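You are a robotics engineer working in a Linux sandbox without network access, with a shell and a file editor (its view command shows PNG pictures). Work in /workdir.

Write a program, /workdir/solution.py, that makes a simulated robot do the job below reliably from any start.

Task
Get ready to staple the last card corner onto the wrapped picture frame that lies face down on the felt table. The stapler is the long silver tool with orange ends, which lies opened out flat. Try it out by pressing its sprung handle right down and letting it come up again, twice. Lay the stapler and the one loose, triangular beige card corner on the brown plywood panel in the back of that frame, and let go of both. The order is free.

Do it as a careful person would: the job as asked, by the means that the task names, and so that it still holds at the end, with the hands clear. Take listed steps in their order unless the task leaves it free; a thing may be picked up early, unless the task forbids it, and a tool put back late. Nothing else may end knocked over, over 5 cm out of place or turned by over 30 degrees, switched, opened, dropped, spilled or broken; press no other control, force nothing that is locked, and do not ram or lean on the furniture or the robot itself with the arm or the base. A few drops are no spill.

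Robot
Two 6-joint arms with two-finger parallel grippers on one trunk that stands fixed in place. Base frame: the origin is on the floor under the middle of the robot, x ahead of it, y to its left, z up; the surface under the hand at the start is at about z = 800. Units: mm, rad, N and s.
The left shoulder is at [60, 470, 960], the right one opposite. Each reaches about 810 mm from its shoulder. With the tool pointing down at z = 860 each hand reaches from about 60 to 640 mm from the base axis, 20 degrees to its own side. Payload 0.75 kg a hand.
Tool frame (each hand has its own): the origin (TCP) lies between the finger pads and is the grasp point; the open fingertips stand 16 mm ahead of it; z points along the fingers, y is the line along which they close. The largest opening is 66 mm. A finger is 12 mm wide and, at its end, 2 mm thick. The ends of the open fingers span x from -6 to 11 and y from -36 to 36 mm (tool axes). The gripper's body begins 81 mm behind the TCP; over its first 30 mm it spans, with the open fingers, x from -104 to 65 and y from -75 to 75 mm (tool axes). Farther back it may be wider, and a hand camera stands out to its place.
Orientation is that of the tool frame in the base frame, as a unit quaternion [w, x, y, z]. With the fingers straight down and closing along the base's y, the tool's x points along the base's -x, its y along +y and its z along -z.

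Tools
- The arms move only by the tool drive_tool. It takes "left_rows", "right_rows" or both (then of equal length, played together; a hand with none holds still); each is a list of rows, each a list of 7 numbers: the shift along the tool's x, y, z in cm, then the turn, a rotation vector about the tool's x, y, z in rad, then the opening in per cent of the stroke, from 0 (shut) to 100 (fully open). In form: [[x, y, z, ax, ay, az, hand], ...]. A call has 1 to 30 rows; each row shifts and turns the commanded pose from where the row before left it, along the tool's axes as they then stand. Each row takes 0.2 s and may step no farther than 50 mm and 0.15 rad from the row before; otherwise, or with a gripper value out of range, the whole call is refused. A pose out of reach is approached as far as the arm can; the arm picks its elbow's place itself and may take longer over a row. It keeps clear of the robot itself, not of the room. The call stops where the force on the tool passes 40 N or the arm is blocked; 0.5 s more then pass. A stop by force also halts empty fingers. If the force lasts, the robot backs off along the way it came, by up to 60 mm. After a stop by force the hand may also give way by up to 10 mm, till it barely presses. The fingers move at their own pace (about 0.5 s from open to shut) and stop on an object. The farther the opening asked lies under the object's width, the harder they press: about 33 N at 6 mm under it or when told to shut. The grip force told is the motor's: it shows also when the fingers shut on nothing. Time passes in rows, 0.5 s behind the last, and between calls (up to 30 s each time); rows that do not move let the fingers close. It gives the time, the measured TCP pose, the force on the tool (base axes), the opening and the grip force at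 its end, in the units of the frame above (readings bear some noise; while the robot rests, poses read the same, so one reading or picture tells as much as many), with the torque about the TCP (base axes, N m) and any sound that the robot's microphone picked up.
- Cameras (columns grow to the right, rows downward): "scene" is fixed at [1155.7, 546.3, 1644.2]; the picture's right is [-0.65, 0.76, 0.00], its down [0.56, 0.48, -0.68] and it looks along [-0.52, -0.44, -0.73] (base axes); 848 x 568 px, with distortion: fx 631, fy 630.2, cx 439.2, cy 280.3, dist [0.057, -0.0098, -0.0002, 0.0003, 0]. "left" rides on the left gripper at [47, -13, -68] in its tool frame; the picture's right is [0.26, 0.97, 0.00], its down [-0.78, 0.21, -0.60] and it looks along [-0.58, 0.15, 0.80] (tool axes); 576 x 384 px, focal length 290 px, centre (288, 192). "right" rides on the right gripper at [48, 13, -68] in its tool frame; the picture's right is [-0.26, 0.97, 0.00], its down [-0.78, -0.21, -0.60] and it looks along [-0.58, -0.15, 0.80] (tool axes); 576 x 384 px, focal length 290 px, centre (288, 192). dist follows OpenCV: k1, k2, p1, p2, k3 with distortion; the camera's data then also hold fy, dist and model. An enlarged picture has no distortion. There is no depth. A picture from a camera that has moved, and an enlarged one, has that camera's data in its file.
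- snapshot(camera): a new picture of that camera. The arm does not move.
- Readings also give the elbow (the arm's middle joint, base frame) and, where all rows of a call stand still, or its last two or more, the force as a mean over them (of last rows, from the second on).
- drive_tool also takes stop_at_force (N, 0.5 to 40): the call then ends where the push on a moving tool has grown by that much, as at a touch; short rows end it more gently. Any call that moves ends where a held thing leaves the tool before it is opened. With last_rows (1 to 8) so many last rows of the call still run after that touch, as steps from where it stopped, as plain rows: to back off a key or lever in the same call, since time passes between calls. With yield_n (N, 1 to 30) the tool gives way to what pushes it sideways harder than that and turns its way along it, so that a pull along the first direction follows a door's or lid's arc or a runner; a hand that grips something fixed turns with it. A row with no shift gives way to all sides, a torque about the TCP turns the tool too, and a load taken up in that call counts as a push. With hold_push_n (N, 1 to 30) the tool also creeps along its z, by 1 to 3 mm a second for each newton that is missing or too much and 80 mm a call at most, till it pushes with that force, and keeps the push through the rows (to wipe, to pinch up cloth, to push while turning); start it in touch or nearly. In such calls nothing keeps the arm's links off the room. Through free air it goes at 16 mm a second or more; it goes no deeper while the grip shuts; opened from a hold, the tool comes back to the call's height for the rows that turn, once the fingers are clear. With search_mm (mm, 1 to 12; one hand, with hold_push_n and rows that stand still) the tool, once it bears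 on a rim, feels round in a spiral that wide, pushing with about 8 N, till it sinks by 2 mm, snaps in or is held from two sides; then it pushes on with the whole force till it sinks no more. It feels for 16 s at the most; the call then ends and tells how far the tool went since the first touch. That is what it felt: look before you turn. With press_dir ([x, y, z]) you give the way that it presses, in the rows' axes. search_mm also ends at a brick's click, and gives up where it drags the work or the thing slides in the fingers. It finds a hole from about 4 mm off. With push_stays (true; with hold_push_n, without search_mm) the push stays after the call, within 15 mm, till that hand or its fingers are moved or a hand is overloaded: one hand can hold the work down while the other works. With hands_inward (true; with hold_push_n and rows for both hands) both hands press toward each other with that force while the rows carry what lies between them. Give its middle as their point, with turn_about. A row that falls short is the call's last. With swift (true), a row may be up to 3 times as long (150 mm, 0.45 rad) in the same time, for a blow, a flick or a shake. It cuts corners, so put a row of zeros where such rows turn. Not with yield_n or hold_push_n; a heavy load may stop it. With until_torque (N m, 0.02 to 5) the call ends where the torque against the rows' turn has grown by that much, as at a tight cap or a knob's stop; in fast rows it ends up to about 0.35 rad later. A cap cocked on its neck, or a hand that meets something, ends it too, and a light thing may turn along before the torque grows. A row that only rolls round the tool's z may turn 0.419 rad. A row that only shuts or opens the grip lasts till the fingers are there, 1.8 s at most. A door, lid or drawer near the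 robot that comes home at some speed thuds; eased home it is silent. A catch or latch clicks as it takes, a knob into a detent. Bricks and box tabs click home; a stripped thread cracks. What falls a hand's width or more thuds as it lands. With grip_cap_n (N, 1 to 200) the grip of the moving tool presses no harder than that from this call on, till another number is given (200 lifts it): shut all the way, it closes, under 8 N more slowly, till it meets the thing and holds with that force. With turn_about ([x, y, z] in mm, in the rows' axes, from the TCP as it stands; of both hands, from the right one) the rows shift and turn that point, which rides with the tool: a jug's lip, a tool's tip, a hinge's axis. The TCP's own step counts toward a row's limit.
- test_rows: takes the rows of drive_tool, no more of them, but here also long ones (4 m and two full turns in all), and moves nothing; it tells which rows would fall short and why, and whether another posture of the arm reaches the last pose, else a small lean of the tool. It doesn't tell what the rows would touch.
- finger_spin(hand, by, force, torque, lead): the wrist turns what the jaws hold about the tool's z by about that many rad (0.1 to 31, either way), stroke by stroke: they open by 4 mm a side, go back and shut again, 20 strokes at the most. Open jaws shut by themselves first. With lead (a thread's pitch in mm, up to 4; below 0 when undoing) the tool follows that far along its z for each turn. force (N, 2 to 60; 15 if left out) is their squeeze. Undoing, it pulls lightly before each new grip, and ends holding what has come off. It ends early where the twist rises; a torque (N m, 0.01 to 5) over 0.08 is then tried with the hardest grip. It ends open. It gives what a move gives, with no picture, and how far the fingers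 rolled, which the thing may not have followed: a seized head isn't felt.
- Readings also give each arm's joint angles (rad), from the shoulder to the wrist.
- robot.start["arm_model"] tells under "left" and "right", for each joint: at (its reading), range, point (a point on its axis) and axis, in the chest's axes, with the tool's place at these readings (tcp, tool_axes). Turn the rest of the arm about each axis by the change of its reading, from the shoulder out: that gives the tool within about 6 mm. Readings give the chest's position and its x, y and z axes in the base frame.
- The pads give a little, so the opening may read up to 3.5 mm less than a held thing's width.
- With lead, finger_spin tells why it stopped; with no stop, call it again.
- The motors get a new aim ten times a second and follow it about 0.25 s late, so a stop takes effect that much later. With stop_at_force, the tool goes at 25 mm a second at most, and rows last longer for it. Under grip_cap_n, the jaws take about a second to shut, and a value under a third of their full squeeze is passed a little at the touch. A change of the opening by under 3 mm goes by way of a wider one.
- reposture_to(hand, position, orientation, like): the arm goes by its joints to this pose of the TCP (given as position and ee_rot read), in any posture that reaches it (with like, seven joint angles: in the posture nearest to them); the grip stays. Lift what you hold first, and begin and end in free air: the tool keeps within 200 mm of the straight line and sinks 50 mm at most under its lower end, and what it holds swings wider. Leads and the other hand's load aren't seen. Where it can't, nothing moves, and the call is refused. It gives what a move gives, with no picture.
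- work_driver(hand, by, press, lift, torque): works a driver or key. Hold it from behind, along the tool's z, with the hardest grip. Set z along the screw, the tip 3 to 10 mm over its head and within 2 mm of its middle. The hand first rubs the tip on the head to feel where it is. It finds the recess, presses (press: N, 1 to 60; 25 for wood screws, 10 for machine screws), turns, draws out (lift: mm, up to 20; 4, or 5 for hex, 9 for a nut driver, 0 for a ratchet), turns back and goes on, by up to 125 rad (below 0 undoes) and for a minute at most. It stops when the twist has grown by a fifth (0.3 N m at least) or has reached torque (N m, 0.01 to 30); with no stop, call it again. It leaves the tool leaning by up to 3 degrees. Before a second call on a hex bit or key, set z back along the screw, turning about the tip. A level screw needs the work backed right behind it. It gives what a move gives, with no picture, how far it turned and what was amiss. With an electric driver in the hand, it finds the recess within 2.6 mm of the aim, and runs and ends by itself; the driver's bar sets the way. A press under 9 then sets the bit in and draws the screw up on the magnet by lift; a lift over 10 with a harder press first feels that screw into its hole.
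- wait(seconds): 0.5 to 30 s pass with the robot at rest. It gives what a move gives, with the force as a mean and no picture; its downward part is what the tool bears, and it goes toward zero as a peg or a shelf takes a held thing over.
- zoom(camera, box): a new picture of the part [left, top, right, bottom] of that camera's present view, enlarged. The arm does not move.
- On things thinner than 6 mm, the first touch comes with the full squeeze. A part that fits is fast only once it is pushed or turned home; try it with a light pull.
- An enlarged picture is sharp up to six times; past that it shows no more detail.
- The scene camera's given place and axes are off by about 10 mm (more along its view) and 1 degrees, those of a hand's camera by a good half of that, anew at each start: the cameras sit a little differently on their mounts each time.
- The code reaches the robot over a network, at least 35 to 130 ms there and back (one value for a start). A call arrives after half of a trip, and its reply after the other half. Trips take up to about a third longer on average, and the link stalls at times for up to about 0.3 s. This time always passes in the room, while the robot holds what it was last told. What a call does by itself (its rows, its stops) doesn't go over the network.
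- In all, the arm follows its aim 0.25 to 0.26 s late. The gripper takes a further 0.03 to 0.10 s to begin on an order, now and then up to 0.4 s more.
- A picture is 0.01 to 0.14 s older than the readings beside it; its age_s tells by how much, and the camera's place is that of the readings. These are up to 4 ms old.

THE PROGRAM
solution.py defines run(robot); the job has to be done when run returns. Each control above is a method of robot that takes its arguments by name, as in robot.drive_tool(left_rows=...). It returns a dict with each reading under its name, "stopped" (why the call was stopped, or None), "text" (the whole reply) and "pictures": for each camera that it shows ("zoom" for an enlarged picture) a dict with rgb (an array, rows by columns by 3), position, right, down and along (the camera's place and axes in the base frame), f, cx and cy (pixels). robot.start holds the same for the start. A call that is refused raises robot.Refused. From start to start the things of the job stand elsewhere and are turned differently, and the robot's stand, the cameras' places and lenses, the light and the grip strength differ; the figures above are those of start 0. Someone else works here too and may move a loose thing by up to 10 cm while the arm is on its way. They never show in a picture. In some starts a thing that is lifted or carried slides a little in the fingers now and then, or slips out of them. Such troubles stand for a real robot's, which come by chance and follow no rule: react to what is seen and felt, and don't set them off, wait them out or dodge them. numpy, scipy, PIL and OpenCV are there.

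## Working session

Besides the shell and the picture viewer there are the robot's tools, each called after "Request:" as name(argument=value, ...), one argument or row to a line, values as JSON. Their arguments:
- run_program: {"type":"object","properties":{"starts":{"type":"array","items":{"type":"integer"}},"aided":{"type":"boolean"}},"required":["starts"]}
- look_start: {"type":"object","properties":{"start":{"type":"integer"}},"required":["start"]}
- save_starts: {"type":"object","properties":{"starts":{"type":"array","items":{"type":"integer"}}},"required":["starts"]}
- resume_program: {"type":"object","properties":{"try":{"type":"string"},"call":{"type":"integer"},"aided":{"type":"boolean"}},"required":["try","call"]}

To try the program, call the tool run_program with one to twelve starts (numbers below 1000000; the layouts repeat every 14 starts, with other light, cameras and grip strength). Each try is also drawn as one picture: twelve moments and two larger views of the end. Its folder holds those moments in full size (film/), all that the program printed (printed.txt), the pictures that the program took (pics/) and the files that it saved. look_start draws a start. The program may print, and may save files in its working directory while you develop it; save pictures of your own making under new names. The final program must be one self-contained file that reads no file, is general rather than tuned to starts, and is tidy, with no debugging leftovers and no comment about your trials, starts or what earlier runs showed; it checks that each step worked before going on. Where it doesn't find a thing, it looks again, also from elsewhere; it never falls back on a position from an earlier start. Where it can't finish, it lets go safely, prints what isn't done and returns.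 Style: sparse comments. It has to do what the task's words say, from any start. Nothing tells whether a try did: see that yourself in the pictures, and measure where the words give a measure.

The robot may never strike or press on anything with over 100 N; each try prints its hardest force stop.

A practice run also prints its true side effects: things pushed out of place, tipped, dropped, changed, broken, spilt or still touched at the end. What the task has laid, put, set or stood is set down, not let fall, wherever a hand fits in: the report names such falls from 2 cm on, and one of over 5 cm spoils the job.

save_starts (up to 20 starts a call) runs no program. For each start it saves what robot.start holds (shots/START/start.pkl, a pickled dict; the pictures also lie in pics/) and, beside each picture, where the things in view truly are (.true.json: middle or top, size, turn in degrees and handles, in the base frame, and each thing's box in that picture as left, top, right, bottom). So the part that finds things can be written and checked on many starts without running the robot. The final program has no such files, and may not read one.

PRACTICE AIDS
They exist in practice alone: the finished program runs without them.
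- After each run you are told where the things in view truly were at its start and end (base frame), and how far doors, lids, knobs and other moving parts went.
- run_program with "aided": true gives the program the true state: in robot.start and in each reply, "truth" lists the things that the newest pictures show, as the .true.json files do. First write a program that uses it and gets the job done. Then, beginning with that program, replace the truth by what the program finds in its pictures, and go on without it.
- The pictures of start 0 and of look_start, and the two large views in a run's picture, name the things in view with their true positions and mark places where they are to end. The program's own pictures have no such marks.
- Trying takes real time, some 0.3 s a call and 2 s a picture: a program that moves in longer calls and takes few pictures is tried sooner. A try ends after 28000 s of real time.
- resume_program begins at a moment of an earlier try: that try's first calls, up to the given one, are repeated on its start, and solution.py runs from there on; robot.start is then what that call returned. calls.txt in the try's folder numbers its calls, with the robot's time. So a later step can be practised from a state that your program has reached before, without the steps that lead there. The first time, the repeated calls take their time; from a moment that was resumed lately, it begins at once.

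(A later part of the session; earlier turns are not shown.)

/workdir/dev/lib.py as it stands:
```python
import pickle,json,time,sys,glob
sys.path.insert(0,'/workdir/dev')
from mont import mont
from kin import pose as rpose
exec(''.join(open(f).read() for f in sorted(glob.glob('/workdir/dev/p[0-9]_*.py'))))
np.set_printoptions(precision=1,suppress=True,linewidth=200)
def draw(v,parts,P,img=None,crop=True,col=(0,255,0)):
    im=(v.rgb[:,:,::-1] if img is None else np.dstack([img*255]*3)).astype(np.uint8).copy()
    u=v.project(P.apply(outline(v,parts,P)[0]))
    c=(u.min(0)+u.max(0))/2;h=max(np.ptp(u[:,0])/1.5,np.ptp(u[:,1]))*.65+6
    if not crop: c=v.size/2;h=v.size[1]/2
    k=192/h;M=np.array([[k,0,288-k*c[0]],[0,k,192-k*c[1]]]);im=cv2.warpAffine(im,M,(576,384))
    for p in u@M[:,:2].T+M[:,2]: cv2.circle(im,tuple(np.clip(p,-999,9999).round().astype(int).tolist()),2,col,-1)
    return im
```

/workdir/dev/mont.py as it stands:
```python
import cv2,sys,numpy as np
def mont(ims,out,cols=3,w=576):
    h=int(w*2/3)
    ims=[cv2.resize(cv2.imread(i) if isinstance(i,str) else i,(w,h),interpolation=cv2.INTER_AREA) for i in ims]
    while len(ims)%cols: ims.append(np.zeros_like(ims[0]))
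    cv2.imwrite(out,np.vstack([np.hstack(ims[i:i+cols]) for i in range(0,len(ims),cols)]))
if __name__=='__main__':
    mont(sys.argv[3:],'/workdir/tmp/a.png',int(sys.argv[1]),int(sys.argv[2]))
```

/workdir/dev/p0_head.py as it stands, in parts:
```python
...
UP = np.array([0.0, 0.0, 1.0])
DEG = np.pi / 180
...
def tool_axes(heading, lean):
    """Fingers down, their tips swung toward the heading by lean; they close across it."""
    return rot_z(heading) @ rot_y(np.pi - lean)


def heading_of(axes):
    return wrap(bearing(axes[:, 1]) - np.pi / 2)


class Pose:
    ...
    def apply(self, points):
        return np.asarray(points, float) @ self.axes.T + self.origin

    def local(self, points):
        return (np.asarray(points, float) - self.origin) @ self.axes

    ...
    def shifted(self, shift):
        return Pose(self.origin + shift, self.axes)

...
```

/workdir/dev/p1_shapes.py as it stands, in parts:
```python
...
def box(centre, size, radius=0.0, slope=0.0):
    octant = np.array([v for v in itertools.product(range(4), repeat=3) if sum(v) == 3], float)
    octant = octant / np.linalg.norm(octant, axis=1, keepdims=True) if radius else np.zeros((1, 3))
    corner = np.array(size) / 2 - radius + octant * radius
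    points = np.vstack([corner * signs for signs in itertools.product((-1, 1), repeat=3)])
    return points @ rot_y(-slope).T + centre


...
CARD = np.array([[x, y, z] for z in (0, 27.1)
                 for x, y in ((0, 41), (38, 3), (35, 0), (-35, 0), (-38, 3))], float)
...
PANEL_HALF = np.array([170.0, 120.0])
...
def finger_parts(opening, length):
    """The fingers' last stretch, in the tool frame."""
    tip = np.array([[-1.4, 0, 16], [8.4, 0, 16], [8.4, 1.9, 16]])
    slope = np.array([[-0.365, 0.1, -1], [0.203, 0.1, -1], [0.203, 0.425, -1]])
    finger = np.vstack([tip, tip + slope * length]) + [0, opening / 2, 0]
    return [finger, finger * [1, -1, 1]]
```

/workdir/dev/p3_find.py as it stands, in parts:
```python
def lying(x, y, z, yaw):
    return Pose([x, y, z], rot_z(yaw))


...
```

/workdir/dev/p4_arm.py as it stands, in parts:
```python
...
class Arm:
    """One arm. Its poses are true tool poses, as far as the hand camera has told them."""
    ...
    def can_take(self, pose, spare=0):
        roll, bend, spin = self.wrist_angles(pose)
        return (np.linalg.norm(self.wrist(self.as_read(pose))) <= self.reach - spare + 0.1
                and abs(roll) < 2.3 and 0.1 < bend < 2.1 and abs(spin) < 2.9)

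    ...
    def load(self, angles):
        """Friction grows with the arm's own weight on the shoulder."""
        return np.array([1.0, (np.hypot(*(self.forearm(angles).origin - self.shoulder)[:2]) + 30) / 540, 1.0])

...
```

```bash
cd /workdir; cat runs/007_start8/dev.txt | cut -c1-220 | sed "s/'corner': ([^)]*), //"; echo; grep -v '^follow\|^nudge' runs/007_start7/dev.txt | sed "s/'corner': ([^)]*), //"| cut -c1-220
```

```text
sync [-4.5 0.2 -4.3] [-12.8 5. -4.1]
follow [ 1. 1. -1.] [ -1.6 5.8 -22.2] [-0.2 1.6 -3.3]
calib 1.0 [-3.2 -0.3 7.9]
panel 1.0 0.8 [ 8.1 -3.2 2.3] [ 0.2 -1.2 -1.9]
follow [-1. -1. 1.] [-0.9 5.6 -7.7] [-0.4 0.9 0.6]
stapler 1.0 1.0 [-1.5 -2.2 1. ] 0.05 [ 0.2 -0.6 -1.9]
lean 0.0
follow [-1. 1. -1.] [ 0.8 1.6 -3.1] [-0.5 -0.5 -0. ]
stapler 1.0 0.39 [-0.3 -2.1 0.1] 0.22 [ 0.2 -0.5 -1.9]
follow [ 1. 1. -1.] [-0.7 -1.7 2.7] [ 0.4 0.3 -0.1]
nudge [ 1.8 0.5 -19.9] [ 0.1 -1.4 0.2]
above [427.5 56.9 850.2] [-11.1 11.9 -3.1] 8.2 {'handle': ([436.0, 73.0, 822.0], -0.0), 'tapler': ([445.0, 90.0, 805.0], 0), 'r base': ([487.0, 176.0, 802.0], 0.0)} []
tip 3 0 [-1.2 -0.8 1.9]
press [427.8 56.6 846.2] [-15.6 19.3 0.6] 8.2 {'handle': ([436.0, 73.0, 822.0], -0.0), 'tapler': ([445.0, 90.0, 805.0], 0), 'r base': ([487.0, 176.0, 802.0], 0.0)} []
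tip 6 0 [-0.9 -0.6 0.9]
press [427.9 56.2 845.2] [-14.7 16.6 1.4] 8.2 {'handle': ([436.0, 73.0, 821.0], 0.6), 'tapler': ([445.0, 90.0, 805.0], 1), 'r base': ([487.0, 176.0, 802.0], 0.0)} []
tip 8 2 [ 0. -0.6 -1.8]
press [427.5 55.3 842.5] [-15.9 18.1 1.8] 7.8 {'handle': ([436.0, 73.0, 819.0], 2.6), 'tapler': ([445.0, 90.0, 805.0], 0), 'r base': ([487.0, 175.0, 802.0], 0.0)} []
tip 10 5 [ 0.5 -1. -4.6]
press [426.9 55. 839.7] [-1.9 3. 6.8] 8.2 {'handle': ([436.0, 72.0, 817.0], 4.7), 'tapler': ([445.0, 90.0, 805.0], 0), 'r base': ([487.0, 176.0, 802.0], 0.0)} []
tip 12 8 [ 1. -0.8 -8.8]
press [426.9 54.5 835.5] [ 5.6 -5.6 10.7] 8.2 {'handle': ([436.0, 72.0, 814.0], 7.5), 'tapler': ([445.0, 90.0, 805.0], 0), 'r base': ([487.0, 176.0, 802.0], 0.0)} []
tip 14 12 [ 1.1 -0.8 -9.8]
press [426.9 54.4 834.5] [-3.6 2.6 14.7] 8.2 {'handle': ([436.0, 72.0, 814.0], 8.0), 'tapler': ([445.0, 90.0, 805.0], 1), 'r base': ([487.0, 176.0, 802.0], 0.1)} []
tip 16 16 [ 1.2 -0.8 -9.9]
press [427. 54.3 834.4] [-5.6 4.7 19.6] 8.2 {'handle': ([436.0, 72.0, 814.0], 8.0), 'tapler': ([445.0, 90.0, 805.0], 1), 'r base': ([487.0, 176.0, 802.0], 0.1)} []
tip 16 20 [ 1.2 -0.6 -10.1]
press [427.1 54.2 834.2] [ 13.3 -14.9 28.8] 8.2 {'handle': ([436.0, 72.0, 814.0], 8.0), 'tapler': ([445.0, 90.0, 805.0], 1), 'r base': ([487.0, 175.0, 802.0], 0.1)} []
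tip 16 24 [ 1.2 -0.6 -10.1]
press [427.1 54.2 834.2] [-0.6 0.7 28.6] 8.2 {'handle': ([436.0, 72.0, 814.0], 8.0), 'tapler': ([445.0, 90.0, 805.0], 1), 'r base': ([487.0, 175.0, 802.0], 0.1)} []
the left arm was stopped: stopped in row 3 (left hand): the force on the tool passed its limit at 40 N (the readings are from after the stop); the commanded pose is now the measured one
follow [ 0. -1. 1.] [ 1.3 20.3 8.4] [ 1.8 -3.4 13.7]
up [429.4 53.2 878.9] [-8.7 10.2 -6.3] 8.2 {'handle': ([437.0, 71.0, 822.0], -0.0), 'tapler': ([445.0, 88.0, 805.0], 0), 'r base': ([487.0, 174.0, 802.0], 0.2)} ['stops so far: 1, th
follow [ 0. -1. -1.] [ 0.9 9.2 14.6] [ 2.3 -2.8 9.6]
follow [1. 1. 1.] [ 1.5 19.8 6.9] [ 1.9 -3.1 12.9]
follow [1. 1. 1.] [ 1.6 10.4 5.2] [ 0.2 -1.6 7.2]
nudge [ -1.9 3.1 -12.9] [-0.6 0.9 -6.7]
follow [0. 1. 0.] [-0.7 6.4 -2.3] [-0.5 0.1 3. ]
nudge [-0.6 0.9 -6.7] [-0.6 0.1 -2.8]
follow [0. 1. 0.] [-0.6 4.5 0.6] [-0.6 0.1 2.8]
nudge [-0.6 0.1 -2.8] [-0.1 -0.3 -2.5]
follow [ 0. 1. -1.] [-0.3 6.6 1.7] [ 0.7 -0.4 4. ]
nudge [-0.1 -0.3 -2.5] [-1.9 0.5 -3.7]
follow [0. 1. 1.] [-0.2 1.9 -0.8] [-1.1 0.2 1. ]
follow [ 0. 1. -1.] [0.4 2.7 4.5] [ 0.6 -1.6 3.1]
nudge [ 1.1 -0.2 -13. ] [-1.5 1.6 -2.8]
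follow [0. 1. 1.] [ 1.6 3.2 -7.6] [-1.9 0.2 -0.4]
nudge [-1.5 1.6 -2.8] [ 1.2 -0.7 0.9]
follow [ 0. 0. -1.] [-0.6 -0.2 -1.2] [-0.7 -0.1 0. ]
nudge [ 1.2 -0.7 0.9] [ 1.1 -0.1 -0. ]
down [454.5 110.8 820.1] [ 6.8 -3.1 -2.5] 49.6 {'handle': ([437.0, 71.0, 822.0], -0.0), 'tapler': ([445.0, 88.0, 805.0], 0), 'r base': ([487.0, 174.0, 802.0], 0.2)} ['stops so far: 1
gripped [454. 110.6 820.7] [-6.6 3.7 0.4] 15.3 {'handle': ([435.0, 72.0, 823.0], -0.0), 'tapler': ([443.0, 89.0, 806.0], 0), 'r base': ([486.0, 174.0, 802.0], 0.0)} ['stops so far: 1
follow [ 0. -1. -1.] [ 0.3 6. -1.4] [ 0. -1. 3.2]
follow [1. 1. 0.] [-1.8 7.3 -3.7] [ 0.8 -0.3 3.3]
nudge [ 0. 1. -3.2] [-0.9 -0.4 -2.9]
follow [-1. 1. 0.] [-0. 3.8 0.1] [ 0.5 -0.7 2.2]
nudge [-0.9 -0.4 -2.9] [-0.1 -0.5 -1.7]
lift [454.1 111.1 842.4] [-2.3 1.2 -3.3] 15.3 {'handle': ([435.0, 73.0, 845.0], -0.0), 'tapler': ([443.0, 89.0, 828.0], 0), 'r base': ([486.0, 175.0, 824.0], 0.1)} ['stops so far: 1,
follow [ 0. -1. -1.] [-0.6 6. -4.2] [ 0.3 -0.2 2.2]
lift [454.4 110.9 864.6] [12. -6.5 -0.8] 15.3 {'handle': ([435.0, 73.0, 867.0], -0.0), 'tapler': ([443.0, 89.0, 850.0], 1), 'r base': ([486.0, 174.0, 845.0], 0.3)} ['stops so far: 1,
follow [0. 1. 1.] [0.6 6.4 0.4] [ 0.1 -1.1 3.8]
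follow [1. 1. 0.] [1.1 6.4 1.8] [ 0.1 -1.2 4. ]
nudge [-0.1 1.1 -3.8] [-0.6 0.8 -3.7]
follow [0. 1. 0.] [0.8 6.8 1.4] [-0.1 -0.8 4.1]
nudge [-0.6 0.8 -3.7] [-0.6 0.8 -3.9]
follow [0. 1. 0.] [ 1.2 8.9 -1.8] [-0.3 -1. 4.4]
nudge [-0.6 0.8 -3.9] [-0.7 1.2 -4.2]
follow [0. 1. 0.] [ 0.5 6.8 -1.4] [-0.4 -0.8 3.5]
nudge [-0.7 1.2 -4.2] [ 0. 0.5 -3.3]
follow [ 0. -1. -1.] [-2. 7. -8.5] [-0.5 0.3 1.9]
put [454.6 110.7 889.9] [-8.5 5.1 -3.8] 49.6 {'handle': ([434.0, 72.0, 822.0], -0.0), 'tapler': ([443.0, 89.0, 805.0], 0), 'r base': ([487.0, 173.0, 802.0], 0.2)} ['stops so far: 1, 

sync [ 0. -1.5 -7.3] [10.2 -4.6 4.9]
calib 1.0 [ 2.1 -6.4 1.9]
panel 0.99 0.88 [ 7.2 3.5 -1. ] [ 0.8 -0.3 -3.3]
stapler 1.0 1.0 [ 3.6 -1.7 2.4] -0.4 [ 0.9 -0.6 -3.3]
lean 27.5
stapler 1.0 0.5 [ 2.5 -1.5 1.1] -0.45 [ 0.9 -0.7 -3.3]
above [492. -35. 851.3] [-9.4 10.8 -2.3] 8.0 {'handle': ([481.0, -29.0, 822.0], -0.0), 'tapler': ([465.0, -19.0, 805.0], 0), 'r base': ([384.0, 32.0, 802.0], 0.0)} []
tip 3 0 [-0. 0.3 3.7]
press [492. -35.9 849. ] [-11.5 16. 0.9] 8.0 {'handle': ([481.0, -29.0, 822.0], -0.0), 'tapler': ([465.0, -19.0, 805.0], 0), 'r base': ([384.0, 32.0, 802.0], 0.0)} []
tip 6 0 [-0.2 0.2 1.8]
press [491.9 -35.9 847.1] [-10.8 14.4 3.3] 8.0 {'handle': ([481.0, -29.0, 822.0], 0.1), 'tapler': ([465.0, -19.0, 805.0], 0), 'r base': ([384.0, 32.0, 802.0], 0.0)} []
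tip 8 2 [0.1 0.2 1. ]
press [492.2 -36. 846.3] [ 3.8 -6.1 7.5] 8.0 {'handle': ([481.0, -29.0, 821.0], 0.9), 'tapler': ([465.0, -19.0, 805.0], 0), 'r base': ([384.0, 32.0, 802.0], 0.0)} []
tip 10 5 [-1.5 0.5 -4.2]
press [491.1 -34.9 841.1] [-2.6 3.6 7.8] 8.0 {'handle': ([481.0, -29.0, 817.0], 4.6), 'tapler': ([465.0, -18.0, 805.0], 0), 'r base': ([384.0, 32.0, 802.0], 0.0)} []
tip 12 8 [-3.1 0.9 -8.4]
press [490.1 -33.9 837. ] [-3.2 5.3 11.9] 8.0 {'handle': ([481.0, -28.0, 814.0], 8.0), 'tapler': ([464.0, -18.0, 805.0], 0), 'r base': ([383.0, 33.0, 802.0], 0.0)} []
tip 14 12 [-3.3 0.8 -8.6]
press [490. -33.8 836.8] [-1.1 3.2 16.4] 8.0 {'handle': ([481.0, -28.0, 814.0], 8.0), 'tapler': ([464.0, -18.0, 805.0], 0), 'r base': ([383.0, 33.0, 802.0], 0.0)} []
tip 16 16 [-3.7 0.9 -8.6]
press [489.9 -33.5 836.8] [-5.5 10.9 19.5] 8.0 {'handle': ([480.0, -28.0, 814.0], 8.0), 'tapler': ([463.0, -18.0, 805.0], 0), 'r base': ([382.0, 33.0, 802.0], 0.0)} []
tip 16 20 [-4. 1.1 -9.1]
press [489.8 -33.2 836.3] [ 0.8 1.6 24.6] 8.0 {'handle': ([480.0, -28.0, 814.0], 8.0), 'tapler': ([463.0, -17.0, 805.0], 0), 'r base': ([382.0, 33.0, 802.0], 0.0)} []
tip 16 24 [-5.5 1.2 -9.2]
press [488.8 -32.3 836.3] [-0.8 4.8 27.2] 8.0 {'handle': ([479.0, -27.0, 814.0], 8.0), 'tapler': ([462.0, -17.0, 805.0], 1), 'r base': ([381.0, 34.0, 802.0], -0.0)} []
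the left arm was stopped: stopped in row 3 (left hand): the force on the tool passed its limit at 40 N (the readings are from after the stop); the commanded pose is now the measured one
up [493.8 -37.4 882.4] [ 0.8 0.8 -0.9] 8.0 {'handle': ([480.0, -28.0, 822.0], -0.0), 'tapler': ([464.0, -18.0, 805.0], 0), 'r base': ([383.0, 33.0, 802.0], 0.5)} ['stops so far: 1, the hardest at 40 N']
down [446.5 -7.6 825.6] [ 0.5 -2.3 -1.9] 49.8 {'handle': ([480.0, -28.0, 822.0], -0.0), 'tapler': ([464.0, -18.0, 805.0], 0), 'r base': ([383.0, 33.0, 802.0], 0.5)} ['stops so far: 1, the hardest at 40 N']
gripped [446.4 -7.5 825.6] [-4.3 5.7 0.2] 15.6 {'handle': ([480.0, -27.0, 822.0], -0.0), 'tapler': ([464.0, -17.0, 805.0], 0), 'r base': ([383.0, 33.0, 802.0], 0.0)} ['stops so far: 1, the hardest at 40 N']
lift [447.4 -8.1 843.8] [ 11.2 -16.6 -2.8] 15.6 {'handle': ([481.0, -28.0, 840.0], -0.0), 'tapler': ([465.0, -18.0, 823.0], 0), 'r base': ([384.0, 32.0, 820.0], 0.1)} ['stops so far: 1, the hardest at 40 N']
lift [446.7 -7.7 863.3] [ 2.5 -5.2 -3. ] 15.6 {'handle': ([481.0, -28.0, 860.0], -0.0), 'tapler': ([465.0, -18.0, 844.0], 0), 'r base': ([384.0, 32.0, 840.0], 0.2)} ['stops so far: 1, the hardest at 40 N']
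put [448. -7.7 890.3] [ 3.9 -6. -1.8] 49.6 {'handle': ([481.0, -28.0, 822.0], -0.0), 'tapler': ([466.0, -19.0, 805.0], 0), 'r base': ([384.0, 31.0, 802.0], -0.0)} ['stops so far: 1, the hardest at 40 N']
```

```bash
cd /workdir; ls runs/007_start8/pics | grep png | tr '\n' ' '; python3 dev/mont.py 3 520 $(ls runs/007_start8/pics/*left.png | head -8) shots/5/pics/*right.png; python3 -c "
import json
for t in json.load(open([f for f in __import__('glob').glob('shots/0/pics/*scene*.true.json')][0]))['things']:
    print({k:v for k,v in t.items() if k!='box'})" | cut -c1-200 | head -30
```

```text
000_left.png 000_right.png 000_scene.png 005_left.png 006_left.png 009_left.png 011_left.png 014_zoom.png 016_zoom.png 018_zoom.png 020_zoom.png 022_zoom.png 025_zoom.png 027_zoom.png 029_zoom.png 031_zoom.png 033_zoom.png 037_zoom.png 046_left.png 052_left.png 053_zoom.png 055_zoom.png 056_left.png 061_zoom.png 065_zoom.png 066_left.png 076_zoom.png {'name': 'stapler handle', 'centre': [402.0, -29.0, 822.0], 'handles': [[387.0, -34.0, 829.0]], 'moves': 'turns', 'axis': [0.29, -0.96, 0.0], 'pivot': [457.0, -12.0, 808.0], 'now': -0.0, 'shut_open': 
{'name': 'stapler', 'centre': [420.0, -23.0, 805.0], 'size': [86.0, 12.0, 10.0], 'yaw': -163.0, 'tilt': 0, 'foot_top_z': [800.0, 810.0]}
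{'name': 'frame back', 'top': [860.0, 285.0, 821.0], 'size': [240.0, 340.0], 'yaw': -73.0}
{'name': 'card corner', 'centre': [358.0, 145.0, 813.0], 'size': [54.0, 54.0, 27.0], 'yaw': 39.0, 'tilt': 0, 'foot_top_z': [800.0, 827.0]}
{'name': 'screwdriver shaft', 'centre': [578.0, 190.0, 811.0], 'size': [16.0, 16.0, 148.0], 'yaw': 3.0, 'tilt': 91, 'foot_top_z': [800.0, 822.0]}
{'name': 'screwdriver', 'centre': [579.0, 136.0, 812.0], 'size': [24.0, 24.0, 88.0], 'yaw': 3.0, 'tilt': 91, 'foot_top_z': [795.0, 828.0]}
{'name': 'stapler base', 'centre': [511.0, 4.0, 802.0], 'moves': 'turns', 'axis': [-0.29, 0.96, 0.0], 'pivot': [457.0, -12.0, 800.0], 'now': 0.0, 'shut_open': [170.0, 0.0]}
{'name': 'cardboard strip', 'centre': [549.0, -165.0, 801.0], 'size': [46.0, 98.0, 3.0], 'yaw': -90.0, 'tilt': 0, 'foot_top_z': [800.0, 803.0]}
```

View /workdir/tmp/a.png

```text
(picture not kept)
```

```bash
cd /workdir; cat > dev/t6.py <<'EOF'
from lib import *
class Rb: pass
rb=Rb(); rb.start=pickle.load(open('/workdir/shots/0/start.pkl','rb'))
L=Arm(rb,'left'); P=lying(860,285,821,17*DEG)
print([pickle.load(open(f'/workdir/shots/{i}/start.pkl','rb'))['chest position'] for i in range(0,20,3)])
print([np.round(pickle.load(open(f'/workdir/shots/{i}/start.pkl','rb'))['left_position']).tolist() for i in range(0,20,3)])
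print([np.round(pickle.load(open(f'/workdir/shots/{i}/start.pkl','rb'))['right_position']).tolist() for i in range(0,20,3)])
ST=box([-5,0,14],[180,22,28])
def spots(body,G):
    out=[]
    for h in np.arange(-60,41,5)*DEG:
        for x in np.arange(-160,-40,4):
            for y in np.arange(-40,112,4):
                p=P.apply([x,y,0]); yaw=h-heading_of(G.axes)
                T=lying(*p,yaw)@lying(-G.origin[0],-G.origin[1],0,0)
                m=(PANEL_HALF-abs(P.local(T.apply(body))[:,:2])).min()
                if m>2 and L.can_take((T@G).shifted(20*UP)): out.append((m,x,y,h/DEG,T))
    return sorted(out,key=lambda o:-o[0])
for lean in (33,37,42):
    S=spots(ST,Pose([35,0,21.5],tool_axes(np.pi,lean*DEG)))
    S2=spots(ST,Pose([10,0,21.5],tool_axes(0,lean*DEG)))
    print(lean,'stapler',np.array(S[0][:4]),np.array(S2[0][:4]) if S2 else None)
    for d in (0,np.pi):
        G=Pose([0,20.5,21.5],tool_axes(d,lean*DEG)); C=spots(CARD,G)
        hand=np.vstack([G.apply(np.vstack(finger_parts(54,30))),CARD])
        W=np.array([c[4].apply(hand) for c in C]); best=(0,)
        for s in S:
            if s[0]<=best[0]: break
            l=s[4].local(W)[...,1]; ok=np.flatnonzero((l.min(1)>17)|(l.max(1)<-17))
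            if len(ok) and min(s[0],C[ok[0]][0])>best[0]: best=(min(s[0],C[ok[0]][0]),np.array(s[:4]),np.array(C[ok[0]][:4]))
        print('  card',np.array(C[0][:4]),'joint',best)
EOF
cd dev; python3 t6.py
```

```text
[[0.0, -0.2, 960.2], [-0.1, -0.1, 960.0], [0.2, 0.1, 959.9], [-0.0, -0.1, 960.1], [-0.1, -0.0, 960.1], [0.0, -0.1, 960.0], [0.0, -0.1, 960.1]]
[[411.0, 290.0, 1056.0], [292.0, 201.0, 1106.0], [448.0, 345.0, 1009.0], [347.0, 234.0, 1065.0], [403.0, 269.0, 1040.0], [335.0, 250.0, 1040.0], [356.0, 219.0, 1071.0]]
[[283.0, -62.0, 1054.0], [351.0, -41.0, 984.0], [351.0, -47.0, 1017.0], [344.0, -86.0, 1024.0], [353.0, -26.0, 983.0], [288.0, -32.0, 1057.0], [346.0, -72.0, 1037.0]]
33 stapler [  20.5 -100.    64.   -10. ] None
  card [ 31.6 -96.   72.  -20. ] joint (np.float64(10.05071102057903), array([  11.3, -100. ,   96. ,   15. ]), array([  10.1, -120. ,   32. ,  -25. ]))
  card [  38.2 -112.    44.   -20. ] joint (np.float64(19.07064792896975), array([  19.1, -100. ,   72. ,   -5. ]), array([  21.5, -132. ,   16. ,  -25. ]))
37 stapler [ 29.8 -92.   52.  -15. ] None
  card [ 40.5 -88.   60.  -15. ] joint (np.float64(19.137306514619524), array([ 19.3, -92. ,  88. ,  15. ]), array([  19.1, -112. ,   28. ,  -30. ]))
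  card [  46.2 -104.    36.   -20. ] joint (np.float64(27.520134744085595), array([ 27.5, -92. ,  60. ,  -5. ]), array([  29.5, -124. ,    4. ,  -25. ]))
42 stapler [ 40.5 -80.   44.  -10. ] None
  card [ 50.6 -76.   52.  -15. ] joint (np.float64(29.120087713041954), array([ 31.3, -84. ,  76. ,  15. ]), array([  29.1, -100. ,   12. ,  -20. ]))
  card [ 57.3 -96.   24.  -25. ] joint (np.float64(39.07064792896972), array([ 39.1, -80. ,  52. ,  -5. ]), array([  41.5, -112. ,   -4. ,  -25. ]))
```

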